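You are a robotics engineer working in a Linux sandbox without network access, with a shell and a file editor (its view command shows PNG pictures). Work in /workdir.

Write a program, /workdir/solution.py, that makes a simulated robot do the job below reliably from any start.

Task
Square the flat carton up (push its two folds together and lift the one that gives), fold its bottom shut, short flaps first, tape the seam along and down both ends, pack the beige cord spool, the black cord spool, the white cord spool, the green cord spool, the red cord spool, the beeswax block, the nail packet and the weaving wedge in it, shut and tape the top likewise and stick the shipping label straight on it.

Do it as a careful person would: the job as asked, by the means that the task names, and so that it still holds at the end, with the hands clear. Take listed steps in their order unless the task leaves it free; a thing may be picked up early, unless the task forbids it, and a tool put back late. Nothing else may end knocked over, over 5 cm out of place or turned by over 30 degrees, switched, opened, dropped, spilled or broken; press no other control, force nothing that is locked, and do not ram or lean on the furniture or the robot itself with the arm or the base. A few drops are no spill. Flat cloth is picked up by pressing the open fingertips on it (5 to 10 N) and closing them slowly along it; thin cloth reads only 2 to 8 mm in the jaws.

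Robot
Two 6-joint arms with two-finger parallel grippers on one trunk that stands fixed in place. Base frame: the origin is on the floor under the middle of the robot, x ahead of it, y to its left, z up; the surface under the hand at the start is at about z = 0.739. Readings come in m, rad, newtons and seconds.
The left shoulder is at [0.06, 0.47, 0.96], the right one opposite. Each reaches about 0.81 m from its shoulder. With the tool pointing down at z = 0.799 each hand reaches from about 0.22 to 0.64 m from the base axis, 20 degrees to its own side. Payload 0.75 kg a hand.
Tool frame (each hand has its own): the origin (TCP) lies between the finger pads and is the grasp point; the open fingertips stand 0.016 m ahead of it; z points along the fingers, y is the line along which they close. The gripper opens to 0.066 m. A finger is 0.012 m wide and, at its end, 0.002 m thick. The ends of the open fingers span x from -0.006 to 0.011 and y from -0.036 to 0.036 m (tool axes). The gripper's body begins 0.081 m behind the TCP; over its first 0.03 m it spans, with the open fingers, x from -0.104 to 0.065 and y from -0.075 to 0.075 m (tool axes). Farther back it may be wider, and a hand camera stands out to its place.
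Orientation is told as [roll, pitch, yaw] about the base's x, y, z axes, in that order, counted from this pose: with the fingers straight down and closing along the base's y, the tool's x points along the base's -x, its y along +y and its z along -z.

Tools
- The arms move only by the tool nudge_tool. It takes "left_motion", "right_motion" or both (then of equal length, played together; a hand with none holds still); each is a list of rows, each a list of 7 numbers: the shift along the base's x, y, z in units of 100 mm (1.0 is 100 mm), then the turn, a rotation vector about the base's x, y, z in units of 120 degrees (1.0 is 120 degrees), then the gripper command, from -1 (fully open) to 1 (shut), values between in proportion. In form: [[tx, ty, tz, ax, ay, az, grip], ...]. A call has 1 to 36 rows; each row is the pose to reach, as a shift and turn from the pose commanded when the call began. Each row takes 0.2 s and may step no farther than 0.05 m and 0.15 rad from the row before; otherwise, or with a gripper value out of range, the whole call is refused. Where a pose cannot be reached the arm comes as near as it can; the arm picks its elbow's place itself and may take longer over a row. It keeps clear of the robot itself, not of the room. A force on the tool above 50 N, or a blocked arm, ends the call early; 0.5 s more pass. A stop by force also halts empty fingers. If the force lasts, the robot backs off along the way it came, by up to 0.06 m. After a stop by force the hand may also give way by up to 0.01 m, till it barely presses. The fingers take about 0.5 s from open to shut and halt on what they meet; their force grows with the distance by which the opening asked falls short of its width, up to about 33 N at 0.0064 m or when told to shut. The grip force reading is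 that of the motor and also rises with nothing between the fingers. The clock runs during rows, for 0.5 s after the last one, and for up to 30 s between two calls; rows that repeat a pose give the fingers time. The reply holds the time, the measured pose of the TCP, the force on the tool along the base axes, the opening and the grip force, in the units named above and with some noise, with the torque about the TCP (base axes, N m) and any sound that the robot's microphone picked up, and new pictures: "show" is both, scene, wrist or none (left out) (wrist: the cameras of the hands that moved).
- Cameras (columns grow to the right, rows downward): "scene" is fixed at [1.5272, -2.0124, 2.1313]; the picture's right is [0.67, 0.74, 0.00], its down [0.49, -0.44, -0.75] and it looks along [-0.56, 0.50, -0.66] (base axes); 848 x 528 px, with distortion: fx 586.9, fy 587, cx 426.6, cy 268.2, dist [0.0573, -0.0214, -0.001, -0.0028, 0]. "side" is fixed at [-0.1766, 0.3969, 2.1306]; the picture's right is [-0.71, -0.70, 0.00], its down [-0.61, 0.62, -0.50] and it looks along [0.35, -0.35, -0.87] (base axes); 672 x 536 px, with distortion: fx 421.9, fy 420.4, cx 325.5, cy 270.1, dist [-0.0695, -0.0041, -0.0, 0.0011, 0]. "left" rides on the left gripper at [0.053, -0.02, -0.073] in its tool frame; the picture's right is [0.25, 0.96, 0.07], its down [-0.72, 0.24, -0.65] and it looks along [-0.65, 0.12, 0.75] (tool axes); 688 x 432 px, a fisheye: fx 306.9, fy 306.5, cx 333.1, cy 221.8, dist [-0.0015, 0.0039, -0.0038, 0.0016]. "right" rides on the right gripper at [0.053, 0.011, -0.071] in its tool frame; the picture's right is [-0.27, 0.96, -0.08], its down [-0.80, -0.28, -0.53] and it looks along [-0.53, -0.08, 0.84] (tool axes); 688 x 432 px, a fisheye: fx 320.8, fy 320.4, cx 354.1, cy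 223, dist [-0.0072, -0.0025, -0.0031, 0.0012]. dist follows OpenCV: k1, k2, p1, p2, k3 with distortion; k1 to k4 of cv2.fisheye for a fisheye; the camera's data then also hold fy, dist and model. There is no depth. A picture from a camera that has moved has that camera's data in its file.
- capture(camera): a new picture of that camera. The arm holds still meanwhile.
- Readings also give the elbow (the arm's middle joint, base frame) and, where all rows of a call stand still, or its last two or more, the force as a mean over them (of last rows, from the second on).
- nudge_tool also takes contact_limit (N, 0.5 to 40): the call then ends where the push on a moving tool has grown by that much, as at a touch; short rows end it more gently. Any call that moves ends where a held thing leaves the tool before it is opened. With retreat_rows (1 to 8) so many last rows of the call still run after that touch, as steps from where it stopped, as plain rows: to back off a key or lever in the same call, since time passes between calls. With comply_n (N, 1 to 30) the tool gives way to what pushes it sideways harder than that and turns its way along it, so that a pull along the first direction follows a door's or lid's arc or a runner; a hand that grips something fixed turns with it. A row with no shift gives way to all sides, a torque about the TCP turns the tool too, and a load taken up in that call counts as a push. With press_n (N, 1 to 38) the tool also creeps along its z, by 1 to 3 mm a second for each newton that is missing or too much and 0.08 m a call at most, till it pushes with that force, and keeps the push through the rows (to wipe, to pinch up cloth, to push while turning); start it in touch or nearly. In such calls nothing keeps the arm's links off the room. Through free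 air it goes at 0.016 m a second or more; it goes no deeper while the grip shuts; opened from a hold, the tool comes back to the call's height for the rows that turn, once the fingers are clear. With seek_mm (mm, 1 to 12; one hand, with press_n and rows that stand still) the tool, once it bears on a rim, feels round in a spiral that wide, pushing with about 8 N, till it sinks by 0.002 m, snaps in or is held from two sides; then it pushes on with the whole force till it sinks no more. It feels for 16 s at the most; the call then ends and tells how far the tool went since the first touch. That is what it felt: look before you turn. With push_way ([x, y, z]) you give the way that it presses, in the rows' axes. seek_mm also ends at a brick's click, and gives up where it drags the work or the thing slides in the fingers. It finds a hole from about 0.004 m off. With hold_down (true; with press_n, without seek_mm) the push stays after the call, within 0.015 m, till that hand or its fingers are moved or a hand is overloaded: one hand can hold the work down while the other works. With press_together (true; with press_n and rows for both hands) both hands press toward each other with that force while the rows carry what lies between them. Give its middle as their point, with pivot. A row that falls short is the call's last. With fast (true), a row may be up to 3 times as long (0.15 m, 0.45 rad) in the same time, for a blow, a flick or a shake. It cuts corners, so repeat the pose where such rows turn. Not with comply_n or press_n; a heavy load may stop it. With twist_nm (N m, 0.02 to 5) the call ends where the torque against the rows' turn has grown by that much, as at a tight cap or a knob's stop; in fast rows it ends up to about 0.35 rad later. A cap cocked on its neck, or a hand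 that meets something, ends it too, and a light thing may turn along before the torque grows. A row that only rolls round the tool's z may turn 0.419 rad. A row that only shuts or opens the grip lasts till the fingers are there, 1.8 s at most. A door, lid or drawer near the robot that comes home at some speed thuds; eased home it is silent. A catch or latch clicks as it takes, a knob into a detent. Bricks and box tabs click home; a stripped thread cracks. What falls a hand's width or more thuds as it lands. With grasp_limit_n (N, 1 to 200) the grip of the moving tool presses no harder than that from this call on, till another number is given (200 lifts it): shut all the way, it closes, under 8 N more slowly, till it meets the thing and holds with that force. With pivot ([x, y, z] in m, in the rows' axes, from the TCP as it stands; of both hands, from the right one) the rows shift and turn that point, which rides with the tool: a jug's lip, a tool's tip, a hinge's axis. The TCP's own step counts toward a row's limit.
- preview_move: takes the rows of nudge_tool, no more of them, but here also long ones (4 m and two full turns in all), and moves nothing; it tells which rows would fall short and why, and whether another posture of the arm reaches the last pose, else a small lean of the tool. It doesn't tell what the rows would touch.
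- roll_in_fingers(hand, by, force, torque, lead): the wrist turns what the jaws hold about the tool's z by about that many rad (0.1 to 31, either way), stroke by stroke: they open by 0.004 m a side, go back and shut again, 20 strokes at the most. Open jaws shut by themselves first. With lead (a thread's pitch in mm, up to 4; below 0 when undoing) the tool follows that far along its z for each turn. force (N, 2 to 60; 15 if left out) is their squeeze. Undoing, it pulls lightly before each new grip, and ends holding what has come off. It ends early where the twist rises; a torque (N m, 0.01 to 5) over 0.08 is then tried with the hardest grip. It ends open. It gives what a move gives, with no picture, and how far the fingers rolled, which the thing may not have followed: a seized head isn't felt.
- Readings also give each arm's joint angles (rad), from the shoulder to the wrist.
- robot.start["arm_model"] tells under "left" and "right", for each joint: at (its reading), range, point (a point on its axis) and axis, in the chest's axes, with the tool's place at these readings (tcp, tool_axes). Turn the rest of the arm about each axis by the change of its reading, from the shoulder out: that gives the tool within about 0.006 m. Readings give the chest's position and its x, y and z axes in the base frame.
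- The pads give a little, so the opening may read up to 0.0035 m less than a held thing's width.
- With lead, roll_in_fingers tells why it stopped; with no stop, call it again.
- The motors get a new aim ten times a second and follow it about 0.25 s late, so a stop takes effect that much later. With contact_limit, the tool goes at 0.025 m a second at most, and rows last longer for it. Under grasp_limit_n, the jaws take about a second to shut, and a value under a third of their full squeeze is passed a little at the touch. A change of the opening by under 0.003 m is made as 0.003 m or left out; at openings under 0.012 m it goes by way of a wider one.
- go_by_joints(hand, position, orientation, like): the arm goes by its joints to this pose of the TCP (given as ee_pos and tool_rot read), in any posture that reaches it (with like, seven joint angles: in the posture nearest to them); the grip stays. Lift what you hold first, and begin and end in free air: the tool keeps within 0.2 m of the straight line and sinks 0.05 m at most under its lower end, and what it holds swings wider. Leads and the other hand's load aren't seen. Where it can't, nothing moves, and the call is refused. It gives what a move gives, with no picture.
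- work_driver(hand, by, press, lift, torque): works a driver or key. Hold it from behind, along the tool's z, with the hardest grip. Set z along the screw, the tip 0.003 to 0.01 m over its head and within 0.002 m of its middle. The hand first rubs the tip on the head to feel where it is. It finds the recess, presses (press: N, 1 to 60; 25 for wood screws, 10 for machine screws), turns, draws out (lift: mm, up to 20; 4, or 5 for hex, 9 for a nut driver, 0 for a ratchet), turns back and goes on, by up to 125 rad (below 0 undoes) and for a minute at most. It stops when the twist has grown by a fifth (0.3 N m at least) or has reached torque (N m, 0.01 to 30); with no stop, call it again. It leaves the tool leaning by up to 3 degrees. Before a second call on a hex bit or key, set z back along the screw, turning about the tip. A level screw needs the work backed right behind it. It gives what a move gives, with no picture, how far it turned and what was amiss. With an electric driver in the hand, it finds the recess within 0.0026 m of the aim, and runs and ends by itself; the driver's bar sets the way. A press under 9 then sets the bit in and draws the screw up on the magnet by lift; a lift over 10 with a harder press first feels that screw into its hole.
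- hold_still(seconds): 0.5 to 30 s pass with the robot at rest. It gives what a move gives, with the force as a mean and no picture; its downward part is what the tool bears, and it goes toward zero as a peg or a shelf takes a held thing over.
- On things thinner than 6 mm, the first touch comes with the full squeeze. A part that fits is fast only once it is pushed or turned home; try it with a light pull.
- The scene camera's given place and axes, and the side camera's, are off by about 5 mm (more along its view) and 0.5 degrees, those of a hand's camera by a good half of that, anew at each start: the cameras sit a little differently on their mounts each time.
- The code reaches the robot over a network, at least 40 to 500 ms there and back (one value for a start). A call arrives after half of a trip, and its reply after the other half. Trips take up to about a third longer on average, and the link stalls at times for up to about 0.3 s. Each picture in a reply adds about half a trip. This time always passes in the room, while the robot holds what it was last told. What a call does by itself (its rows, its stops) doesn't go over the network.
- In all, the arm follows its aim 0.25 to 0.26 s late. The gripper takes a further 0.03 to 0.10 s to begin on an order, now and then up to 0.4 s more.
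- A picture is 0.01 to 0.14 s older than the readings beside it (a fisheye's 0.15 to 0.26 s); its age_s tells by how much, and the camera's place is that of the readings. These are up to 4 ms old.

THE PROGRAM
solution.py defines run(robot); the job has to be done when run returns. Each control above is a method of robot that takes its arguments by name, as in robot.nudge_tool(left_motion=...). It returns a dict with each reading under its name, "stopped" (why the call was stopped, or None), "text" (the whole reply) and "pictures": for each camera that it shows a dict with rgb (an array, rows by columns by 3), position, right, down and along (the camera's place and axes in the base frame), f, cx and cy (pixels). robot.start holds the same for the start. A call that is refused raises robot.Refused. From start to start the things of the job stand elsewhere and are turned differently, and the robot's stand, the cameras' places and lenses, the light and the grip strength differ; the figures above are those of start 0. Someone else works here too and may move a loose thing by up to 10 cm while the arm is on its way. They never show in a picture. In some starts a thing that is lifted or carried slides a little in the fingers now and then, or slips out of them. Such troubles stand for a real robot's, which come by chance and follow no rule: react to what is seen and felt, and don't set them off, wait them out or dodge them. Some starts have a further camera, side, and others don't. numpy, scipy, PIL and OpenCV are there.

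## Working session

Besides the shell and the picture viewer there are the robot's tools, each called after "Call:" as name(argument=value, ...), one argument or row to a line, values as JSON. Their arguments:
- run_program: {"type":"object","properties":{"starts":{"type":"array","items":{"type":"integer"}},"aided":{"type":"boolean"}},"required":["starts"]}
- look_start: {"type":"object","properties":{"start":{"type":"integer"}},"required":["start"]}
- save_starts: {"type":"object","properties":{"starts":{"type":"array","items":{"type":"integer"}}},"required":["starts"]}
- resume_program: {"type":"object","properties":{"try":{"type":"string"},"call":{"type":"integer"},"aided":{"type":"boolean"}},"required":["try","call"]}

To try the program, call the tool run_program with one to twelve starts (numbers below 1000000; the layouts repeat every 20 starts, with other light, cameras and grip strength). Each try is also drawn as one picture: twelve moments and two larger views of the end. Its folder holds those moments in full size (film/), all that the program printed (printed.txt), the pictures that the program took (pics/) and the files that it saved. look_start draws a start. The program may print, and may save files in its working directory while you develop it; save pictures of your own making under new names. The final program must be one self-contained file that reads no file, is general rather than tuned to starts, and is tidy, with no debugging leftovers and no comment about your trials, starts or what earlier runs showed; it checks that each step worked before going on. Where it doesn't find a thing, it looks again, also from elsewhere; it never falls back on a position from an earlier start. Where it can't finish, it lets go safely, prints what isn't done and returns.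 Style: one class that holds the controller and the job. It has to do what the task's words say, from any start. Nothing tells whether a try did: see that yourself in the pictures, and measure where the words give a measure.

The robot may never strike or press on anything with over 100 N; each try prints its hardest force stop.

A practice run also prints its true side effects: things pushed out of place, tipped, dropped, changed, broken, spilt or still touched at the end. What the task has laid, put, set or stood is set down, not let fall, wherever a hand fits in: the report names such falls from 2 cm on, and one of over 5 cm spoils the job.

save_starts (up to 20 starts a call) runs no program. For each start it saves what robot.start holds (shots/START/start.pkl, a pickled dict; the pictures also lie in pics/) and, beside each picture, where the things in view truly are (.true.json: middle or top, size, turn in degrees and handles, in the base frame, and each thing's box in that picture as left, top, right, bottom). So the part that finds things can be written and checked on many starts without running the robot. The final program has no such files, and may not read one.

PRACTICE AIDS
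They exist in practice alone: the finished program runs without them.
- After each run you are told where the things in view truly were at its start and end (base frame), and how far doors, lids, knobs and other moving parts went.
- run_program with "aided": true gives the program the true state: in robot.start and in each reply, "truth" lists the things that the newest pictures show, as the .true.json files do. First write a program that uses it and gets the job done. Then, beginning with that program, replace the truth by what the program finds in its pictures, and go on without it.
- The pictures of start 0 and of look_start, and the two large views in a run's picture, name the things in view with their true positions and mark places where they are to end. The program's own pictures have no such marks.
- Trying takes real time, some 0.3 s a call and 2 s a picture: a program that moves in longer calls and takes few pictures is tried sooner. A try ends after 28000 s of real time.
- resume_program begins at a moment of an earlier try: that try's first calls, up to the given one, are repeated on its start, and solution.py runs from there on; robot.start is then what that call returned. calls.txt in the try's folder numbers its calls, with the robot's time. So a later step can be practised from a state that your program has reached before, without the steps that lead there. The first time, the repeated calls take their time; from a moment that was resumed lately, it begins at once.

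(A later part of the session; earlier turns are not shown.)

```bash
cd /workdir; cat dev/src/00_head.py dev/src/10_arm.py
```

```text
"""Square up a flat carton, tape its bottom, pack it, tape its top and label it."""
from collections import namedtuple
from contextlib import suppress
from functools import partial
from itertools import product

import cv2
import numpy as np
from scipy.interpolate import interp1d
from scipy.optimize import linear_sum_assignment
from scipy.spatial.transform import Rotation

X, Y, Z = np.eye(3)
DOWN = np.diag([-1.0, 1.0, -1.0])
HANDS = ("left", "right")
SIDE = {"left": 1, "right": -1}
ATTEMPTS = 4

# The arms: link lengths, the upper arm's crank, and the joints' stiffness, sag, friction lag and longest stride.
JOINTS = [0, 1, 3, 4, 5, 6]
UPPER_ARM, FOREARM, HAND, CRANK = 0.306, 0.3, 0.2, 0.1958
STIFFNESS = np.array([78, 230, 280, 56, 130, 30.0])
SAG = np.array([0, 0.0155, 0.0087, 0, 0, 0])
LAG = np.array([0.0026, 0.012, 0.008, 0.004, 0.0055, 0.003])
STRIDE = np.array([0.2, 0.2, 0.2, 0.09, 0.1, 0.2])
OPEN, MOST_GIVE = 0.066, 0.058
TIP, PAD = np.array([0.003, 0, 0.015]), np.array([0.003, 0, 0.008])
FINGER = np.array([[x, y, z] for xs, ys, z in (((-0.002, 0.008), (0, 0.003), 0.015), ((-0.03, 0.026), (0.008, 0.04), -0.05),
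                                               ((-0.035, 0.026), (0.006, 0.05), -0.085)) for x in xs for y in ys])
BODY = np.array([*product((-0.035, 0.02), np.linspace(-0.075, 0.075, 7), (-0.081, -0.11)),
                 *((x, y, z) for x, z in ((0.04, -0.068), (0.066, -0.068), (-0.104, -0.096)) for y in (-0.035, 0, 0.03))])

# Joint angles, the same for either arm, from which the hand's camera looks at the things.
GRID, HUES = 0.002, np.array([[0.7, 0, -0.7], [0, 0.6, 0], [0.34, -0.68, 0.34]]).T
PARK = (0, -0.3, 1.9, 0, 1.3, 0)
CARTON_LOOKS = [(1.63, 0.85, 0.61, -0.66, 1.8, 1.69), (0.69, 0.86, 0.61, 0.43, 1.59, 1.48), (1.08, 0.81, 0.66, -0.33, 1.56, -1.35),
                (1.57, 0.82, 0.93, -0.97, 1.62, -1.33), (0.36, 0.25, 1.78, 0.76, 0.99, -1.6), (0.08, 0.01, 2.22, 1.13, 1.18, -0.35),
                (1.42, 0.04, 2.22, 1.7, -0.72, 1.99), (0.39, 0.11, 2.06, -1.91, -0.74, -1.19)]
TOOL_LOOKS = [(0.8, 0.6, 1.1, -0.8, 1.5, -1.4), (0.3, 0.3, 1.3, 0, 1.3, 0.3), (0.2, 0, 1.8, 0, 1.3, 0.2), (0.1, -0.2, 2, 0, 1.5, 0.1)]
GOODS_LOOKS = [(-0.7, -0.2, 2, 0.5, 1.2, -2.3), (0.6, 0.4, 1.2, -0.7, 1.4, -2.5), (0.3, -0.1, 1.8, 0, 1.45, 0.3),
               (0.3, -0.4, 2, 0.4, 1.4, 1.7), (-0.1, 0.2, 1.3, 0.6, 1.7, 1.3), (-0.1, -0.1, 1.6, 0.5, 1.3, 2.4)]
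BOX_LOOKS = [(0.8, -0.4, 1.8, 0.4, 1, 1.5), (0.2, 0, 1.6, 1.2, 1.3, 1.9)]
WALL_LOOK = (0, 0, 2.1, 1.3, 0.7, 2.5)
TOOL_AREA, GOODS_AREA = ((0.25, 0.78), (-0.6, -0.16)), ((0.24, 0.73), (0.15, 0.62))
FURNITURE = (("table", 0, 0), ("stand", 0, 0), ("leaflet", 0.79, 0.12))

# The carton: half its inner length and width, its board, and its flaps.
HALF_LONG, HALF_SHORT, BOARD, FLAP = 0.12, 0.085, 0.0037, 0.086
WALL, HINGE_STEP, LABEL_ACROSS = 0.101, 0.0045, -0.04

# Where the carton is worked on: the lying tube's right edge; then the standing carton's middle and the direction of its seam.
TUBE_PLACE = (0.39, -0.16)
FOLDING_PLACE, TURNING_PLACE, PACKING_PLACE = ((0.38, -0.02), 118), ((0.388, -0.015), 108), ((0.365, 0.055), 118)
TAPING_PLACES = {"bottom": ((0.39, 0), 145), "top": ((0.38, 0.038), 148)}

# The tape gun, from the point where it is held: x toward the roller, y the way it is drawn, z along the roller.
ROLLER, ROLLER_RADIUS = np.array([0.183, 0.0375, 0]), 0.012
TAPE_START = (-0.166, 0.04, -25)
GUN_NOSE, GUN_LOAD = np.array([0.181, 0.048, 0.03]), (4.5, np.array([0.065, -0.01, 0]))

# Where the goods go: along and across the seam, the good that bears this one, and the hand's lean between the flaps.
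SLOTS = {"beige cord spool": (-0.08, -0.039, None, -36), "black cord spool": (-0.08, 0.039, None, -36),
         "white cord spool": (0.086, -0.039, None, 27), "green cord spool": (0.086, 0.039, None, 27),
         "red cord spool": (0.02, 0.04, None, 0), "beeswax block": (-0.035, 0.005, None, -18),
         "nail packet": (0.003, -0.04, None, -7), "weaving wedge": (0.002, -0.041, "nail packet", -7)}

# A way point: the tool's point `at` comes to `point`, and pushes there with the force `push`.
Step = namedtuple("Step", "point R at gap push", defaults=(TIP, None, 0 * Z))
View = namedtuple("View", "hand q eye axes lens colour")
Thing = namedtuple("Thing", "kind foot azimuth match")

# How things look from above: size and colour, those of a patch in the middle, and the colour around (log ratios to the table's).
Look = namedtuple("Look", "length width height colour patch patch_colour around", defaults=(0, (0, 0), 0, -0.22))
LOOKS = {"spool": Look(0.052, 0.052, 0.043, (0.34, 0.18, -0.12), (0.009, 0.009), (-0.7, -1.1, -1.6)),
         "block": Look(0.06, 0.036, 0.024, (0.3, 0.12, -0.65), (0.044, 0.017), (0.25, 0.24, 0.2)),
         "packet": Look(0.076, 0.045, 0.03, (0.3, 0.17, -0.05), (0.062, 0.032), (0.37, 0.37, 0.37)),
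         "wedge": Look(0.091, 0.028, 0.015, (-0.35, -0.65, -0.85)),
         "handle": Look(0.126, 0.025, 0.04, (0.15, -0.8, -0.85)),
         "label": Look(0.114, 0.076, 0.075, (0.3, 0.3, 0.3), around=-0.5),
         "feeder": Look(0.12, 0.12, 0.075), "roll": Look(0.112, 0.112, 0.058),
         "flat": Look(0.273, 0.414, 0.014), "tube": Look(0.273, 0.29, 0.18), "carton": Look(0.25, 0.18, 0.3),
         "table": Look(2, 2, 0), "stand": Look(0.4, 1.4, 0.1), "leaflet": Look(0.2, 0.6, 0.35)}
ROUND = ("spool", "roll")

# The cords' colours, as log ratios to the wood of their spools.
CORDS = {"beige cord spool": (-0.65, -0.7, -0.62), "black cord spool": (-1.5, -1.4, -1.15), "white cord spool": (-0.4, -0.28, -0.04),
         "green cord spool": (-1.15, -0.92, -0.85), "red cord spool": (-0.87, -1.28, -1.09)}


class Trouble(Exception):
    """A step of the job did not work."""


def unit(v):
    v = np.asarray(v, float)
    return v / np.linalg.norm(v, axis=-1, keepdims=True)


def norm(v):
    return np.linalg.norm(v, axis=-1)


def exp_rot(w):
    return cv2.Rodrigues(np.asarray(w, float))[0]


def log_rot(R):
    return Rotation.from_matrix(R).as_rotvec()


def rot(axis, degrees):
    return exp_rot(unit(axis) * np.radians(degrees))


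def tool_axes(z, y):
    """Tool axes with the fingers along z, closing as nearly along y as they can."""
    z = unit(z)
    y = unit(y - z * np.dot(y, z))
    return np.stack([np.cross(y, z), y, z], 1)


def heading(azimuth):
    return rot(Z, azimuth) @ X


def pointing(azimuth, pitch, roll=0):
    """Tool axes with the fingers toward azimuth and pitch degrees down; with no roll the camera is underneath."""
    return rot(Z, azimuth) @ rot(Y, 90 + pitch) @ rot(Z, roll)


def fingertip(side, gap=OPEN):
    return TIP + side * (gap / 2 + 0.001) * Y


def hand_points(step):
    """Points all over the hand at a step."""
    finger = np.linspace(FINGER[:4], FINGER[4:8], 6).reshape(-1, 3) * [1, 0.7, 1] + step.gap / 2 * Y
    return step.point + (np.r_[finger, finger * [1, -1, 1], BODY] - step.at) @ step.R.T


def distances(points, things):
    """How far each of the points is from the nearest of the things; below zero if it is inside one."""
    least = np.ones(points.shape[:-1])
    for thing in things:
        length, width, height = LOOKS[thing.kind][:3]
        local = np.abs((points - thing.foot) @ rot(Z, thing.azimuth))
        beside = norm(local[..., :2]) - length / 2 if thing.kind in ROUND else (local[..., :2] - [length / 2, width / 2]).max(-1)
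        least = np.minimum(least, np.maximum(beside, local[..., 2] - height - 0.002))
    return least


def clearance(points, things):
    return distances(points, things).min()


def warmth(colour):
    return (colour[..., 0] - colour[..., 2]) / (colour[..., 0] + colour[..., 2] + 20)


def redness(colour):
    return (colour @ [1, -2, 1]) / (colour.sum(-1) + 30)


def whiteness(colour):
    return colour.min(-1) / 255


def sample(image, pixels):
    """The picture's values between its pixels; NaN outside of it."""
    found = cv2.remap(image, pixels.reshape(-1, pixels.shape[-2], 2).astype(np.float32), None, cv2.INTER_LINEAR,
                      borderValue=[np.nan] * 4)
    return found.reshape(pixels.shape[:-1] + image.shape[2:])


def through_lens(lens, rays):
    """The fisheye's pixels for rays in the camera's axes."""
    radius = norm(rays[..., :2]) + 1e-9
    angle = np.arctan2(radius, rays[..., 2])
    scale = angle * np.polyval([*lens["dist"][::-1], 1], np.minimum(angle, 1.4) ** 2) / radius
    return rays[..., :2] * scale[..., None] * [lens["f"], lens["fy"]] + [lens["cx"], lens["cy"]]


def template(kind, azimuth):
    """A thing's look on the grid of the views from above, and how much each cell counts."""
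    look = LOOKS[kind]
    cells = GRID * np.arange(-40, 41)
    local = np.abs(np.stack(np.meshgrid(cells, cells, indexing="ij"), -1) @ rot(Z, azimuth)[:2, :2])
    body, patch = (norm(local) - size[0] / 2 if kind in ROUND else (local - np.array(size) / 2).max(-1)
                   for size in (look[:2], look.patch))
    picture = np.where(patch[..., None] < 0, look.patch_colour, np.where(body[..., None] < 0, look.colour, look.around))
    return cv2.GaussianBlur(np.float32(picture @ HUES), (0, 0), 0.8), np.float32(body < 0.01)


def outlines(polygons, count=32):
    """Points round each of the polygons."""
    polygons = np.asarray(polygons, float)
    corner, share = np.divmod((np.arange(count) + 0.5) * polygons.shape[1] / count, 1)
    corner = corner.astype(int)
    return polygons[:, corner - 1] * (1 - share[:, None]) + polygons[:, corner] * share[:, None]


def carton_faces(corner, upper, lower):
    """Both faces of the walls and flaps about the middle of the upper hinges, by the walls' angle and the flaps' angles."""
    across = HALF_SHORT * heading(corner)
    corners = [HALF_LONG * X - across, HALF_LONG * X + across, across - HALF_LONG * X, -across - HALF_LONG * X]
    faces = []
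    for k, (a, b) in enumerate(zip(corners, corners[1:] + corners)):
        along, step = unit(b - a), HINGE_STEP * (k % 2 == 0)
        out = np.array([along[1], -along[0], 0])
        panels = [(a - step * Z, b - step * Z, (2 * step - WALL) * Z, out)]
        for hinge, up, angle in ((-step * Z, Z, upper[k]), ((step - WALL) * Z, -Z, lower[k])):
            cos, sin = np.cos(np.radians(angle)), np.sin(np.radians(angle))
            panels.append((a + hinge + 0.0033 * along, b + hinge - 0.0033 * along, FLAP * (cos * up - sin * out), cos * out + sin * up))
        faces += [np.array([p, q, q + way, p + way]) + depth * normal for p, q, way, normal in panels for depth in (0, BOARD)]
    return outlines(faces)


def gun_faces():
    """The tape gun's red parts: the faces of its handle and the hub of its roll."""
    corners = np.array(list(product((-0.111, 0.015), (-0.0102, 0.0102), (-0.015, 0.015))))
    handle = corners[[[0, 1, 3, 2], [4, 5, 7, 6], [0, 1, 5, 4], [2, 3, 7, 6], [0, 2, 6, 4], [1, 3, 7, 5]]]
    hub = [[[0.075, -0.029, -0.024] + 0.0378 * heading(first + angle) for angle in range(0, 360, 5)] for first in (0, 3, 6, 9)]
    return np.r_[outlines(handle), outlines(hub)]


def kind_of(name):
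    return name.split()[-1]


class Box(namedtuple("Box", "rim azimuth")):
    """The standing carton: the middle of its upper hinges, and the direction of its seam."""

    @property
    def s(self):
        return heading(self.azimuth)

    @property
    def n(self):
        return heading(self.azimuth - 90)

    def point(self, along=0.0, across=0.0, up=0.0):
        return self.rim + along * self.s + across * self.n + up * Z

    def on_flap(self, side, angle, radius, lift=0.004):
        """A point over the flap of the wall that faces `side`, with the flap folded in by `angle`."""
        hinge = self.rim + (HALF_LONG * side - HINGE_STEP * Z if abs(side @ self.s) > 0.5 else HALF_SHORT * side)
        return hinge + rot(np.cross(side, Z), angle) @ (radius * Z + lift * side)


class CartonPacker:
    def __init__(self, robot):
        self.robot = robot
        self.reading = robot.start
        self.table, self.flat, self.box, self.flaps = 0.739, None, None, np.zeros(2)
        self.box_views, self.seen_at = [], None
        self.opening, self.failures = 2, 0
        self.tools, self.goods, self.held, self.packed = [], {}, None, []
        self.has_gun, self.gun, self.gun_home = False, np.zeros(6), None
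        self.taping, self.taped, self.sounds = False, False, ""
        self.set_up_arms(robot.start)

    # ------------------------------------------------------------------ kinematics

    def set_up_arms(self, start):
        model = start["arm_model"]
        self.shoulder = {h: np.array(model[h]["point"][1]) + start["chest position"] for h in HANDS}
        self.range = {h: np.array(model[h]["range"])[JOINTS] for h in HANDS}
        self.offset = {h: np.zeros(6) for h in HANDS}
        self.mount = {h: np.zeros(6) for h in HANDS}
        self.aim = {h: self.joints(h) for h in HANDS}
        self.sent = dict(self.aim)
        self.trim = {h: np.zeros(6) for h in HANDS}
        self.lead = {h: np.zeros(6) for h in HANDS}
        self.push = {h: 0 * Z for h in HANDS}
        self.at = {h: TIP for h in HANDS}
        self.gap = {h: OPEN for h in HANDS}
        self.load = {h: (0.0, 0 * Z) for h in HANDS}

    def joints(self, hand):
        return np.array(self.reading[hand + "_joint angles"])[JOINTS] + self.offset[hand]

    def chain(self, hand, q):
        """TCP, tool axes, and a point on and the direction of each joint's axis."""
        mirror = -SIDE[hand]
        waist = exp_rot(mirror * q[0] * Z)
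        forearm = waist @ exp_rot((q[1] + q[2]) * Y) @ exp_rot(mirror * q[3] * Z)
        R = forearm @ exp_rot(q[4] * Y) @ exp_rot(mirror * q[5] * Z)
        shoulder = self.shoulder[hand]
        elbow = shoulder + UPPER_ARM * waist @ [np.sin(q[1] + CRANK), 0, np.cos(q[1] + CRANK)]
        wrist = elbow + FOREARM * forearm[:, 2]
        axes = [mirror * Z, waist[:, 1], waist[:, 1], mirror * forearm[:, 2], forearm[:, 1], mirror * R[:, 2]]
        return wrist + HAND * R[:, 2], R, np.array([shoulder, shoulder, elbow, wrist, wrist, wrist]), np.array(axes)

    def solve(self, hand, p, R, bend):
        """Joint angles for a pose with the wrist bent the given way, or None."""
        mirror = -SIDE[hand]
        d = p - HAND * R[:, 2] - self.shoulder[hand]
        span = norm(d)
        if not 0.1 < span < UPPER_ARM + FOREARM - 0.005:
            return None
        turn = np.arctan2(d[1], d[0])
        slope = np.arccos(d[2] / span)
        upper = slope - np.arccos((UPPER_ARM ** 2 + span ** 2 - FOREARM ** 2) / (2 * UPPER_ARM * span))
        fore = slope + np.arccos((FOREARM ** 2 + span ** 2 - UPPER_ARM ** 2) / (2 * FOREARM * span))
        W = (exp_rot(turn * Z) @ exp_rot(fore * Y)).T @ R
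        q = np.array([mirror * turn, upper - CRANK, fore - upper + CRANK,
                      mirror * np.arctan2(bend * W[1, 2], bend * W[0, 2]), bend * np.arccos(min(W[2, 2], 1)),
                      mirror * np.arctan2(bend * W[2, 1], -bend * W[2, 0])])
        low, high = self.range[hand].T + self.offset[hand]
        return q if np.all((low + 0.02 < q) & (q < high - 0.02)) else None

    def pose(self, hand):
        return self.chain(hand, self.joints(hand))[:2]

    def here(self, hand, shift=0 * Z, **changes):
        """The step that the hand was last sent to, shifted."""
        p, R = self.chain(hand, self.aim[hand])[:2]
        return Step(p + R @ self.at[hand] + shift, R, self.at[hand])._replace(**changes)

    def about_waist(self, hand, step, degrees):
        """A step turned outward by the arm's first joint alone, which keeps its height exactly."""
        turn = rot(Z, SIDE[hand] * degrees)
        return step._replace(point=self.shoulder[hand] + turn @ (step.point - self.shoulder[hand]), R=turn @ step.R)

    def nearest(self, hand, p, R, q):
        """The joint angles for a pose that lie nearest to q."""
        found = [x for x in (self.solve(hand, p, R, bend) for bend in (1, -1)) if x is not None]
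        if not found:
            raise Trouble(f"the {hand} arm cannot reach {np.round(p, 3)}")
        return min(found, key=lambda x: np.abs(x - q).max())

    def line(self, hand, q, step):
        """Joint angles along the straight way from q to a step; past a straight wrist, by the joints."""
        p, R = self.chain(hand, q)[:2]
        start, turn, way = p + R @ step.at, log_rot(step.R @ R.T), [q]
        for k in np.linspace(0, 1, self.rows_needed(hand, q, step, 0.1, 0.5) + 1)[1:]:
            turned = exp_rot(k * turn) @ R
            way.append(self.nearest(hand, start + k * (step.point - start) - turned @ step.at, turned, way[-1]))
        way, end = np.array(way), self.nearest(hand, step.point - step.R @ step.at, step.R, q)
        if np.abs(way[:, 4]).min() < 0.2 and np.abs(end - q)[3:].max() < 1.8:
            return np.array([q, end])
        if np.abs(np.diff(way, axis=0)).max() > 0.8:
            raise Trouble(f"the {hand} wrist cannot follow the way to {np.round(step.point, 3)}")
        return way

    def rows_needed(self, hand, q, step, speed, spin):
        p, R = self.chain(hand, q)[:2]
        return int(max(norm(step.point - p - R @ step.at) / (0.2 * speed), norm(step.point - step.R @ step.at - p) / 0.03,
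                       norm(log_rot(step.R @ R.T)) / (0.2 * spin)) + 1)

    def strides(self, hand, line):
        """The rows that the joints need for a line; stretched out under a load, the shoulder lifts only slowly."""
        lift = -np.diff(np.maximum(line[:, 1], 0.4)).min() * (len(line) - 1) if self.load[hand][0] else 0
        return max(*np.abs(np.diff(line, axis=0)).sum(0) / STRIDE, lift / 0.014) + 1

    def posture(self, hand, steps, bends=(1, -1)):
        """Joint angles for the first step from which the arm follows all the others with the least travel."""
        found = []
        for bend in bends:
            way = [self.aim[hand], self.solve(hand, steps[0].point - steps[0].R @ steps[0].at, steps[0].R, bend)]
            if way[1] is None:
                continue
            try:
                for step in steps[1:]:
                    way.extend(self.line(hand, way[-1], step))
            except Trouble:
                continue
            found.append((np.abs(np.diff(way[1:], axis=0)).sum() + 0.5 * np.abs(way[1] - way[0]).sum(), way[1]))
        if not found:
            raise Trouble(f"the {hand} arm has no posture for the way from {np.round(steps[0].point, 3)}")
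        return min(found, key=lambda choice: choice[0])[1]

    # ------------------------------------------------------------------ motion

    def command(self, hand, q):
        """The pose to ask for, so that the soft joints come to q against friction, load and push."""
        p, R, points, axes = self.chain(hand, q)
        weight, centre = self.load[hand]
        torque = np.cross(axes, p + R @ self.at[hand] - points) @ self.push[hand]
        torque /= max(1, norm(self.chain(hand, q + torque / STIFFNESS)[0] - p) / MOST_GIVE)
        torque += np.cross(axes, p + R @ centre - points)[:, 2] * weight
        self.lead[hand] = np.clip(self.lead[hand] + 3 * (q - self.aim[hand]), -LAG, LAG)
        self.aim[hand] = q
        self.sent[hand] = np.clip(q - self.offset[hand] + self.trim[hand] + self.lead[hand] - SAG + torque / STIFFNESS,
                                  *self.range[hand].T)
        return self.chain(hand, self.sent[hand])[:2]

    def play(self, ways, **options):
        """Play rows of (joint angles, gap, push, point of push) for one hand or both."""
        for first in range(0, max(map(len, ways.values())), 36):
            motions = {}
            for hand, way in ways.items():
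                p0, R0 = self.chain(hand, self.sent[hand])[:2]
                rows = motions[hand + "_motion"] = []
                for q, self.gap[hand], self.push[hand], self.at[hand] in way[first:first + 36]:
                    p, R = self.command(hand, q)
                    rows.append([*(p - p0) * 10, *log_rot(R @ R0.T) / np.radians(120), 1 - 2 * self.gap[hand] / OPEN])
            strides = np.concatenate([np.diff(rows, axis=0, prepend=0) for rows in motions.values()])
            fast = bool(norm(strides[:, :3]).max() > 0.49 or norm(strides[:, 3:6]).max() > 0.071)
            self.reading = self.robot.nudge_tool(**motions, **options, fast=fast)
            self.sounds += self.reading["text"].partition("heard:")[2].partition("\n")[0]
            if self.reading["stopped"] or "out of reach" in self.reading["text"]:
                for hand in ways:
                    self.aim[hand], self.trim[hand], self.push[hand] = self.joints(hand), np.zeros(6), 0 * Z
                    self.sent[hand] = self.aim[hand] - self.offset[hand]
                raise Trouble(self.reading["stopped"] or "a move fell short")

    def move(self, left=None, right=None, speed=0.05, spin=0.5, hold=0, **options):
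        """Straight moves through steps; the hands reach steps of the same number together."""
        steps = {h: s if isinstance(s, list) else [s] for h, s in zip(HANDS, (left, right)) if s is not None}
        ways = {h: [(self.aim[h], self.gap[h], self.push[h], self.at[h])] for h in steps}
        for k in range(max(map(len, steps.values()))):
            goals = {h: s[min(k, len(s) - 1)] for h, s in steps.items()}
            lines = {h: self.line(h, ways[h][-1][0], s) for h, s in goals.items()}
            rows = int(max(max(self.rows_needed(h, lines[h][0], s, speed, spin), norm(s.push - ways[h][-1][2]) / 3 + 1,
                               self.strides(h, lines[h])) for h, s in goals.items()))
            for hand, step in goals.items():
                _, gap, push, _ = ways[hand][-1]
                along = interp1d(np.linspace(0, 1, len(lines[hand])), lines[hand], axis=0)
                ways[hand] += [(along(k), gap if step.gap is None else step.gap, push + k * (step.push - push), step.at)
                               for k in np.linspace(0, 1, rows + 1)[1:]]
        self.play({h: way[1:] + way[-1:] * hold for h, way in ways.items()}, **options)

    def hop(self, hand, q):
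        """A short move by the joints, if the arm agrees to it, after which the commanded pose is known exactly."""
        before, self.trim[hand], self.push[hand] = self.sent[hand], np.zeros(6), 0 * Z
        p, R = self.command(hand, q)
        try:
            self.reading = self.robot.go_by_joints(hand=hand, position=list(p), like=list(np.insert(self.sent[hand], 2, 0)),
                                                   orientation=list(Rotation.from_matrix(R @ DOWN).as_euler("xyz")))
        except self.robot.Refused:
            self.sent[hand] = before; log('HOP REFUSED')

    def park(self, hand):
        if not np.allclose(self.aim[hand], PARK):
            self.swing(hand, np.array(PARK))
            self.hop(hand, self.aim[hand])

    def swing(self, hand, q):
        """Move all joints evenly to q, with the shoulder raised on the way as far as it takes to clear the things."""
        def way(lift, rows):
            return [start + k * (q - start) - lift * np.sin(np.pi * k) * np.eye(6)[1] for k in np.linspace(0, 1, rows + 1)]

        def room(lift):
            steps = [Step(*self.chain(hand, angles)[:2], 0 * Z, self.gap[hand]) for angles in way(lift, 16)]
            return sum(min(clearance(hand_points(step), self.obstacles()), 0.025) for step in steps) - 0.01 * lift

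        start, self.trim[hand] = self.aim[hand], np.zeros(6)
        lift = max((0, 0.1, 0.2, 0.35, 0.5), key=room)
        poses = [self.chain(hand, angles) for angles in way(lift, 10)]
        paces = [max(norm(a[0] - b[0]) / 0.035, norm(log_rot(a[1] @ b[1].T)) / 0.11) for a, b in zip(poses, poses[1:])]
        rows = int(max(10 * max(paces), *np.abs(q - start) / STRIDE) + 1)
        self.play({hand: [(angles, self.gap[hand], 0 * Z, self.at[hand]) for angles in way(lift, rows)[1:]]})

    def ready(self, hand, steps, bends=(1, -1)):
        """Swing through free air to the first of the steps."""
        self.at[hand] = steps[0].at
        if steps[0].gap is not None:
            self.gap[hand] = steps[0].gap
        self.swing(hand, self.posture(hand, steps, bends))

    def ready_both(self, pairs):
        for k, hand in enumerate(HANDS):
            self.ready(hand, [pair[k] for pair in pairs])

    def both(self, pairs, **options):
        self.move(left=[pair[0] for pair in pairs], right=[pair[1] for pair in pairs], **options)

    def level(self, hand):
        """Take out, by the shoulder, the error in height that friction has left."""
        for _ in range(12):
            error = self.miss(hand)[2]
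            if abs(error) < 0.0008:
                return
            self.trim[hand] = self.trim[hand] + np.copysign(max(2 * abs(error), 0.003), error) * np.eye(6)[1]
            self.grip(hand, self.gap[hand], hold=1)

    def miss(self, hand):
        """How far the hand's working point is from where it was sent."""
        p, R = self.pose(hand)
        return p + R @ self.at[hand] - self.here(hand).point

    def grip(self, hand, gap, hold=3, **options):
        self.play({hand: [(self.aim[hand], gap, self.push[hand], self.at[hand])] * hold}, **options)
        return self.reading[hand + "_finger_gap"]
```

```bash
cd /workdir; cat dev/src/20_vision.py dev/src/30_open.py
```

```text
    # ------------------------------------------------------------------ seeing

    def view(self, hand, fingers=(1, -1)):
        """A picture of the hand's camera, with NaN where the fingers or the lens's rim hide the room."""
        self.reading = self.robot.hold_still(seconds=0.6)
        lens = dict(self.robot.capture(camera=hand)["pictures"][hand])
        q = self.joints(hand) - self.offset[hand]
        p, R = self.chain(hand, q)[:2]
        eye, axes = (lens["position"] - p) @ R, R.T @ np.array([lens["right"], lens["down"], lens["along"]]).T
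        colour = cv2.GaussianBlur(np.float32(lens.pop("rgb")), (0, 0), 0.7)
        rows, columns = colour.shape[:2]
        shown = cv2.circle(np.zeros((rows, columns), np.uint8), (int(lens["cx"]), int(lens["cy"])), int(0.48 * columns), 1, -1)
        for side in fingers:
            finger = (FINGER + self.reading[hand + "_finger_gap"] / 2 * Y) * [1, side, 1]
            edges = outlines(list(product(finger, finger)), 24).reshape(-1, 3)
            cv2.fillConvexPoly(shown, cv2.convexHull(np.int32(through_lens(lens, (np.r_[finger, edges] - eye) @ axes))), 0)
        colour[cv2.erode(shown, np.ones((13, 13))) == 0] = np.nan
        return View(hand, q, eye, axes, lens, colour)

    def look(self, hand, postures):
        views, self.gap[hand] = [], OPEN
        for q in postures:
            self.swing(hand, np.array(q, float))
            views.append(self.view(hand))
        return views

    def camera(self, view):
        p, R = self.chain(view.hand, view.q + self.offset[view.hand])[:2]
        return p + R @ (view.eye + self.mount[view.hand][:3]), R @ exp_rot(self.mount[view.hand][3:]) @ view.axes

    def project(self, view, points):
        eye, axes = self.camera(view)
        return through_lens(view.lens, (points - eye) @ axes)

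    def from_above(self, views, area, height):
        """A level grid of points, and the colours against the table's that most of the views show there."""
        xs, ys = (np.arange(low - 0.08, high + 0.08, GRID) for low, high in area)
        points = np.stack(np.meshgrid(xs, ys, [self.table + height], indexing="ij"), -1)[:, :, 0]
        colours = np.ma.masked_invalid([np.log(sample(view.colour, self.project(view, points)) + 8) for view in views])
        for colour in colours:
            shown = colour[::3, ::3].compressed().reshape(-1, 3)
            coolest = shown[np.argsort(shown[:, 0] - shown[:, 2])[:len(shown) // 2]]
            colour -= np.median(coolest, 0) if len(coolest) else 0
        return points[40:-40, 40:-40], np.float32(np.ma.median(colours, 0).filled(0) @ HUES)

    def spot(self, views, kind, area, count=1, taken=()):
        """The places in an area, apart from those taken, that look most like a kind of thing."""
        points, picture = self.from_above(views, area, LOOKS[kind].height)
        feet, azimuths = points - LOOKS[kind].height * Z, [0] if kind in ROUND else range(-90, 90, 5)
        matches = np.nan_to_num([[cv2.matchTemplate(picture, look, way, mask=mask) for way in (cv2.TM_CCOEFF_NORMED, cv2.TM_CCORR_NORMED)]
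                                 for look, mask in (template(kind, azimuth) for azimuth in azimuths)], posinf=0, neginf=0).min(1)
        things = []
        for _ in range(count):
            matches[:, distances(feet, [*taken, *things]) < 0.012] = -1
            turn, row, column = np.unravel_index(matches.argmax(), matches.shape)
            things.append(Thing(kind, feet[row, column], azimuths[turn], matches[turn, row, column]))
        return things

    def edges(self, image, pixels, reach):
        """Which points of the outlines lie on their silhouette, its normals there, and how far out the picture falls off."""
        inside = np.zeros(image.shape, np.float32)
        for outline in np.int32(16 * pixels):
            cv2.fillPoly(inside, [outline], 1, shift=4)
        normals = unit((np.roll(pixels, 1, 1) - np.roll(pixels, -1, 1))[..., ::-1] * [1, -1] + 1e-9)
        facing = sample(inside, pixels - 2 * normals) - sample(inside, pixels + 2 * normals) + 0 * sample(image, pixels)
        used = np.abs(facing) > 0.8
        normals = normals[used] * np.sign(facing[used])[:, None]
        if not used.any():
            return used, normals, np.zeros(0)
        steps = np.linspace(-reach, reach, 41)
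        inner, outer = (sample(image, pixels[used][:, None] + normals[:, None] * (steps + side * max(1, reach / 15))[:, None])
                        for side in (-1, 1))
        fall = np.nan_to_num(inner - outer) * (1 - 0.3 * (steps / reach) ** 2)
        return used, normals, np.where(fall.max(1) > 0.04, steps[fall.argmax(1)], np.inf)

    def fit(self, views, feature, shape, guess, spread, reach):
        """The numbers with which shape's silhouette matches the views, and the share of the silhouette that matches."""
        guess, spread = np.array(guess, float), np.array(spread, float)
        images = [np.float32(feature(view.colour)) for view in views]
        x = np.zeros(len(guess))
        for window in np.r_[np.geomspace(reach, 4, int(3 * np.log(reach)) - 1), 4]:
            drawn = []
            for change in np.r_[1e-3 * np.eye(len(x)), [0 * x]]:
                points = shape(guess + spread * (x + change))
                drawn.append([self.project(view, points) for view in views])
            slopes, misses = [], []
            for image, pixels in zip(images, np.swapaxes(drawn, 0, 1)):
                used, normals, miss = self.edges(image, pixels[-1], window)
                slopes.append(((pixels[:-1, used] - pixels[-1, used]) * normals).sum(-1).T / 1e-3)
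                misses.append(miss)
            slopes, misses = np.concatenate(slopes), np.minimum(np.concatenate(misses), 1e6)
            step = 0 * x
            for scale in (1, 0.5, 0.3):
                weighted = slopes.T / (1 + ((misses - slopes @ step) / (scale * window)) ** 2) / (4 + 0.5 * window) ** 2
                step = np.linalg.solve(weighted @ slopes + np.eye(len(x)), weighted @ misses - x)
            x += step
        shape(guess + spread * x)
        return guess + spread * x, np.sum(np.abs(misses) < 3) / (len(misses) + 10)

    def lying_carton(self, x, y, z, yaw, opening):
        """The carton on its front wall, whose middle is at x and y, opened by an angle."""
        R = rot(Z, yaw) @ np.array([Y, Z, X]).T
        faces = carton_faces(180 - opening, [0] * 4, [0] * 4) + HALF_SHORT * heading(180 - opening) + [0, BOARD, WALL / 2]
        return faces @ R.T + [x, y, z]

    def calibrate(self, views):
        """Find the flat carton, and with it the table's height and what the joints and cameras are off by."""
        def shape(x):
            for hand, errors in zip(HANDS, x[4:].reshape(2, 12)):
                self.offset[hand], self.mount[hand] = errors[:6], errors[6:]
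            return self.lying_carton(*x[:4], 2)

        spread = np.r_[0.1, 0.1, 0.01, 20, np.tile(np.repeat([0.025, 0.06, 0.004, 0.005], 3), 2)]
        found, match = self.fit(views, warmth, shape, np.r_[0.44, 0.1, 0.739, 0, np.zeros(24)], spread, 80)
        self.table = found[2]
        return found[:4], match

    def find_tools(self, views):
        """The label and the gun's handle, with the feeder and the roll of tape that belong to them."""
        label, handle = (self.spot(views, kind, TOOL_AREA)[0] for kind in ("label", "handle"))
        return [label, handle, label._replace(kind="feeder", foot=label.foot + 0.026 * heading(label.azimuth)),
                handle._replace(kind="roll", foot=handle.foot + rot(Z, handle.azimuth) @ [0.127, 0.023, 0])]

    def cord_colour(self, views, spool):
        """The colour of a spool's cord against its wood, from the views that see it most from the side."""
        colours = []
        for view in sorted(views, key=lambda view: unit(self.camera(view)[0] - spool.foot)[2]):
            toward = self.camera(view)[0] - spool.foot
            ring = np.array([rot(Z, angle) @ unit(toward * [1, 1, 0]) for angle in range(-40, 41, 10)])
            points = spool.foot + np.array([0.021 * ring + 0.013 * Z, 0.016 * ring + LOOKS["spool"].height * Z])
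            cord, wood = np.log(sample(view.colour, self.project(view, points)) + 8)
            if not colours or norm(toward[:2]) > 0.45 * toward[2]:
                colours.extend((cord - wood)[(cord - wood).sum(1) < 0.3])
        return np.median(colours, 0) if colours else np.full(3, -0.8)

    def find_goods(self, views):
        """The goods that are still on the table, by name."""
        goods, names = {}, [name for name in SLOTS if name not in self.packed]
        carton = (Thing("carton", np.r_[self.box.rim[:2], self.table], self.box.azimuth, 1) if self.box else
                  Thing("flat", self.flat[:3] - HALF_SHORT * heading(self.flat[3] + 90), self.flat[3], 1))
        cords = [name for name in names if name in CORDS]
        if cords:
            spools = self.spot(views, "spool", GOODS_AREA, len(cords), [carton])
            misfit = [norm((self.cord_colour(views, spool) - [CORDS[name] for name in cords]) @ HUES) ** 2 for spool in spools]
            goods = {cords[k]: spool for spool, k in zip(spools, linear_sum_assignment(misfit)[1])}
        for name in names[len(cords):]:
            goods[name], = self.spot(views, kind_of(name), GOODS_AREA, 1, [carton, *goods.values()])
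        return goods

    def survey(self):
        views = {}
        for hand in HANDS:
            self.hop(hand, self.aim[hand])
        self.park("left")
        for hand, further in (("right", TOOL_LOOKS), ("left", GOODS_LOOKS)):
            views[hand] = self.look(hand, CARTON_LOOKS), self.look(hand, further)
            self.park(hand)
        self.flat, match = self.calibrate(views["left"][0] + views["right"][0]); log('cal', self.flat, match)
        self.aim = {hand: self.joints(hand) for hand in HANDS}
        if match < 0.55:
            raise Trouble("the flat carton is not to be seen")
        self.tools = self.find_tools(views["right"][1])
        self.goods = self.find_goods(views["left"][1])

    def standing_carton(self, x):
        """The standing carton, by its place, its seam's direction, its walls' angle and its upper flaps' angles."""
        lower = 0 if self.box.rim[2] > self.table + 0.15 else 90
        return carton_faces(x[3], x[4:], [lower] * 4) @ rot(Z, x[2]).T + [*x[:2], self.box.rim[2]]

    def find_box(self, hands=HANDS):
        """Find the standing carton, and how far its upper long flaps are folded."""
        views = [view for hand in hands for view in self.look(hand, BOX_LOOKS)]
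        guess, spread = [*self.box.rim[:2], self.box.azimuth, 90], [0.05, 0.05, 15, 8] + [15] * 4
        found, match = max((self.fit(views, warmth, self.standing_carton, guess + 2 * flaps, spread, reach)
                            for flaps in ([0, 0], [75, 0], [86, 46], [90, 90]) for reach in (25, 70)), key=lambda choice: choice[1]); log('box', found.round(3).tolist(), round(match, 2)); self.dbg()
        if match < 0.4:
            raise Trouble("the carton is not to be seen")
        self.box, self.flaps = Box(np.array([*found[:2], self.box.rim[2]]), found[2]), found[5::2]
        self.box_views, self.seen_at = views, self.reading["time"]

    def obstacles(self):
        things = [Thing(kind, np.array([x, y, self.table]), 0, 1) for kind, x, y in FURNITURE] + self.tools + [*self.goods.values()]
        if self.box:
            top = FLAP * np.cos(np.radians(self.flaps.min()))
            things.append(Thing("carton", self.box.point(up=top - LOOKS["carton"].height), self.box.azimuth, 1))
        elif self.opening > 25:
            things.append(Thing("tube", self.flat[:3] - HALF_SHORT * heading(self.opening)[0] * heading(self.flat[3] + 90), self.flat[3], 1))
        return things

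    # ------------------------------------------------------------------ squaring the carton up

    def on_folds(self, left, right, yaw, tilts, force=0.0):
        """Both hands' shut fingertips on two points, leaning outward and pushing toward each other."""
        push = force * unit(right - left)
        return (Step(left, pointing(yaw - 90, 90 - tilts[0], 90), gap=0, push=push),
                Step(right, pointing(yaw + 90, 90 - tilts[1], 90), gap=0, push=-push))

    def beside_folds(self, flat, out=0.0, up=0.0):
        """The hands at the two folds of the flat carton, `out` from them."""
        middle, v = flat[:3] + up * Z, heading(flat[3] + 90)
        return self.on_folds(middle + (0.122 + out) * v + 0.003 * Z, middle - (0.292 + out) * v + 0.003 * Z, flat[3], (26, 28))

    def make_room(self):
        """Slide the flat carton under two fingertips, if the hands gain room at its folds by it."""
        def room(flat):
            points = [hand_points(step) for step in self.beside_folds(flat, 0.012)]
            points += [self.lying_carton(*pose, 2).reshape(-1, 3) for pose in np.linspace(flat, self.flat, 3)[:2]]
            return min(clearance(np.concatenate(points), self.tools + [*self.goods.values()]), 0.006) - np.abs(flat - wish) @ [0.04, 0.02, 0, 1e-4]

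        def on_top(flat, up, force=0.0):
            return [Step(step.point, pointing(flat[3] - 45 * SIDE[hand], 68), gap=0.015, push=-force * Z)
                    for hand, step in zip(HANDS, self.beside_folds(flat, -0.09, up))]

        wish = np.array([0.4, 0.085, self.table, 0])
        goal = max((np.array([x, y, self.table, share * self.flat[3]]) for x in np.arange(0.37, 0.44, 0.015)
                    for y in np.arange(0.04, 0.13, 0.015) for share in (0, 0.5, 1)), key=room); log('room', goal, room(goal), room(self.flat))
        if room(goal) < room(self.flat) + 0.005:
            return
        down = [on_top(self.flat, 0.1), on_top(self.flat, 0.02)]
        slide = [on_top(flat, 0.011, 4) for flat in (self.flat, goal)]
        self.ready_both(down + slide)
        self.both(down, speed=0.12)
        self.both(slide, speed=0.03); self.dbg()
        self.both([on_top(goal, 0.018)], speed=0.003); self.dbg()
        self.both([on_top(goal, 0.15)], speed=0.15)
        self.flat = goal
        self.find_flat()

    def find_flat(self):
        """Find the lying carton, and the angle to which it is open."""
        views = [view for hand in HANDS for view in self.look(hand, CARTON_LOOKS[5:6])]
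        for opening, doubt in ((2, 0), (15, 15), (45, 20), (85, 20)):
            found, match = self.fit(views, warmth, lambda x: self.lying_carton(*x), [*self.flat, opening], [0.1, 0.1, 0, 20, doubt], 60); log('flat', found, round(match, 2))
            if match > 0.65:
                self.flat, self.opening = found[:4], max(found[4], 2)
                return
        raise Trouble("the lying carton is not to be seen")

    def opened(self, angle, force=0.0, share=0.0, lift=(0, 0), out=0.0):
        """The hands at the folds of the opening carton, which has slid a share of the way to its place."""
        start = self.flat[:3] - 0.292 * heading(self.flat[3] + 90)
        yaw, under = (1 - share) * self.flat[3], start + share * ([*TUBE_PLACE, self.table] - start)
        wall, v = 2 * HALF_SHORT * heading(angle), heading(yaw + 90)
        under = under + (1 - share) * (0.17 - 0.17 * np.cos(np.radians(self.opening))) * v
        steps = self.on_folds(under + (0.242 + wall[0]) * v + (0.0017 + 0.004 * share + lift[0]) * Z, under + (0.0019 + wall[1] + lift[1]) * Z,
                              yaw, (np.interp(angle, [60, 90], [26, 41]), np.interp(angle, [30, 90], [28, 18])), force)
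        return [self.about_waist(hand, step, out) for hand, step in zip(HANDS, steps)]

    def crack_open(self):
        """Push the folds together, at the very height of their hinges, and lift the right one."""
        self.both([[step._replace(push=-3 * Z) for step in self.beside_folds(self.flat, 0.012, up)] for up in (0.012, -0.003)], speed=0.02, hold=1); self.dbg()
        lift = np.array([self.miss(hand)[2] for hand in HANDS]) + 0.001 * np.sin(self.failures * np.array([1, 2]))
        self.both([self.beside_folds(self.flat, 0.012, 0.014), self.opened(2, lift=lift + 0.006, out=1.2), self.opened(2, lift=lift, out=1.2)]); self.dbg()
        for hand in HANDS:
            self.level(hand)
        self.dbg(); self.both([self.opened(2, lift=lift, out=-1)], speed=0.015, hold=1); self.dbg()
        for force in (10, 22):
            self.both([self.opened(2, force, lift=lift)]); self.dbg()
            if not 0.4 < self.span() < 0.42:
                self.both([self.opened(2, lift=lift + 0.004, out=1.2)])
                raise Trouble("a fingertip slid off the carton's fold")
        shut = self.span()
        self.both([self.opened(*state, lift=lift) for state in ((6, 22), (10, 22), (14, 20), (20, 16), (30, 9))], speed=0.02); self.dbg(); log('span', shut, self.span())
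        if not 0.008 < shut - self.span() < 0.03:
            self.both([self.opened(2, 7, lift=lift + 0.002), self.opened(2, lift=lift + 0.004, out=1.2)])
            raise Trouble("the carton did not open")
        self.trim = {hand: np.zeros(6) for hand in HANDS}
        return lift

    def open_up(self):
        """Raise the walls between the fingertips, while the carton slides to its place."""
        for _ in range(2):
            if self.opening < 25:
                self.make_room()
        angle = self.opening
        down = [self.opened(angle, lift=(up, up), out=1.8) for up in (0.1, 0.02)]
        for k, hand in enumerate(HANDS):
            self.ready(hand, [pair[k] for pair in down], [-SIDE[hand]])
        self.both(down, speed=0.12)
        if angle < 5:
            lift = self.crack_open()
        else:
            self.move(left=[self.beside_folds(self.flat, 0.012, up)[0]._replace(push=-3 * Z) for up in (0.012, -0.003)], speed=0.02, hold=1)
            lift = np.array([self.miss("left")[2], 0])
            self.both([self.opened(angle, lift=lift + up, out=1.8) for up in (0.012, 0)])
            self.level("left")
            self.both([self.opened(x, 280 / (x + 10), lift=lift) for x in (angle, max(angle, 30))], speed=0.02)
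        angles = np.linspace(max(angle, 30), 85, 7)[1:]
        self.both([self.opened(x, 140 / x, share, lift) for x, share in zip(angles, (0.3, 0.6, 0.85, 1, 1, 1))], speed=0.04); self.dbg()

    def overbend(self):
        """Bend the walls past square for a while, so that they stay square; the left tip creeps inward to stay in its fold."""
        def bent(angle, out):
            corner = np.array([*TUBE_PLACE, self.table])
            return self.on_folds(corner + 0.005 * Z + out * Y + 0.242 * rot(X, angle - 90) @ Y, corner + 0.1727 * Z, 0,
                                 (np.interp(angle, [90, 120], [42, 60]), np.interp(angle, [90, 130], [18, 45])), 1)

        self.flat, self.opening = np.array([TUBE_PLACE[0], TUBE_PLACE[1] + HALF_LONG, self.table, 0]), 90
        self.both([*map(bent, (95, 102, 110, 120, 130, 138), np.linspace(0.011, 0.005, 6))], speed=0.04); self.dbg()
        if norm(self.miss("left")) > 0.028:
            self.move(left=self.here("left", self.miss("left") + 0.03 * Y))
            raise Trouble("the left fingertip lost the carton's fold")
        self.robot.hold_still(seconds=20)
        self.both([*map(bent, range(130, 89, -10), np.linspace(0.004, 0, 5))], speed=0.04); self.dbg()
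        self.move(left=[self.here("left", shift) for shift in ([0, 0.02, 0.003], [0, 0.06, 0.12])],
                  right=[self.here("right", shift) for shift in ([0, 0, 0.012], [0, -0.05, 0.04])], speed=0.08); self.dbg()

    def square_up(self):
        if self.box:
            with suppress(Trouble):
                return self.find_box()
        if self.failures:
            self.find_flat()
            self.box = None
        if self.opening < 70:
            self.open_up()
            self.overbend()
            self.find_flat()
        if self.opening < 70:
            raise Trouble("the carton does not stay square")
        self.stand_up()
        self.find_box()

    def span(self):
        left, right = (self.here(h).point + self.miss(h) for h in HANDS)
        return norm(left - right)

    def stand_up(self):
        """Clamp the lying tube by its end walls and stand it bottom up."""
        def held(centre, roll, share, force=7.0, out=0.0):
            yaw = self.flat[3] + share * (box.azimuth - 90 - self.flat[3])
            return self.clamp(centre + rot(Z, yaw) @ rot(Y, roll) @ [-0.02, 0, 0.035], 90 + yaw, 90 - roll, force, out, 90)

        box = Box(np.array([*FOLDING_PLACE[0], self.table + WALL + FLAP]), FOLDING_PLACE[1])
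        middle, goal = self.flat[:3] + 0.088 * Z, box.point(up=-WALL / 2 - 0.001)
        before = [held(middle + up * Z, 0, 0, 0, out) for up, out in ((0.04, 0.08), (0, 0.04))]
        press = [held(middle, 0, 0, force) for force in (0, 7)]
        turn = [held(middle + 0.032 * Z, 5, 0), held(middle + 0.082 * Z, 30, 0.2), held(goal + 0.045 * Z, 60, 0.7),
                held(goal + 0.015 * Z, 90, 1), held(goal, 90, 1)]
        after = [held(goal + up * Z, 90, 1, 0, out) for up, out in ((0, 0), (0, 0.03), (0.15, 0.06))]
        self.ready_both(before + press + turn + after)
        self.both(before[1:], speed=0.08)
        self.squeeze(press); self.dbg()
        self.both(turn, spin=0.35); self.dbg()
        self.box, self.flaps = box, np.zeros(2)
        self.both(after, speed=0.08); self.dbg()
```

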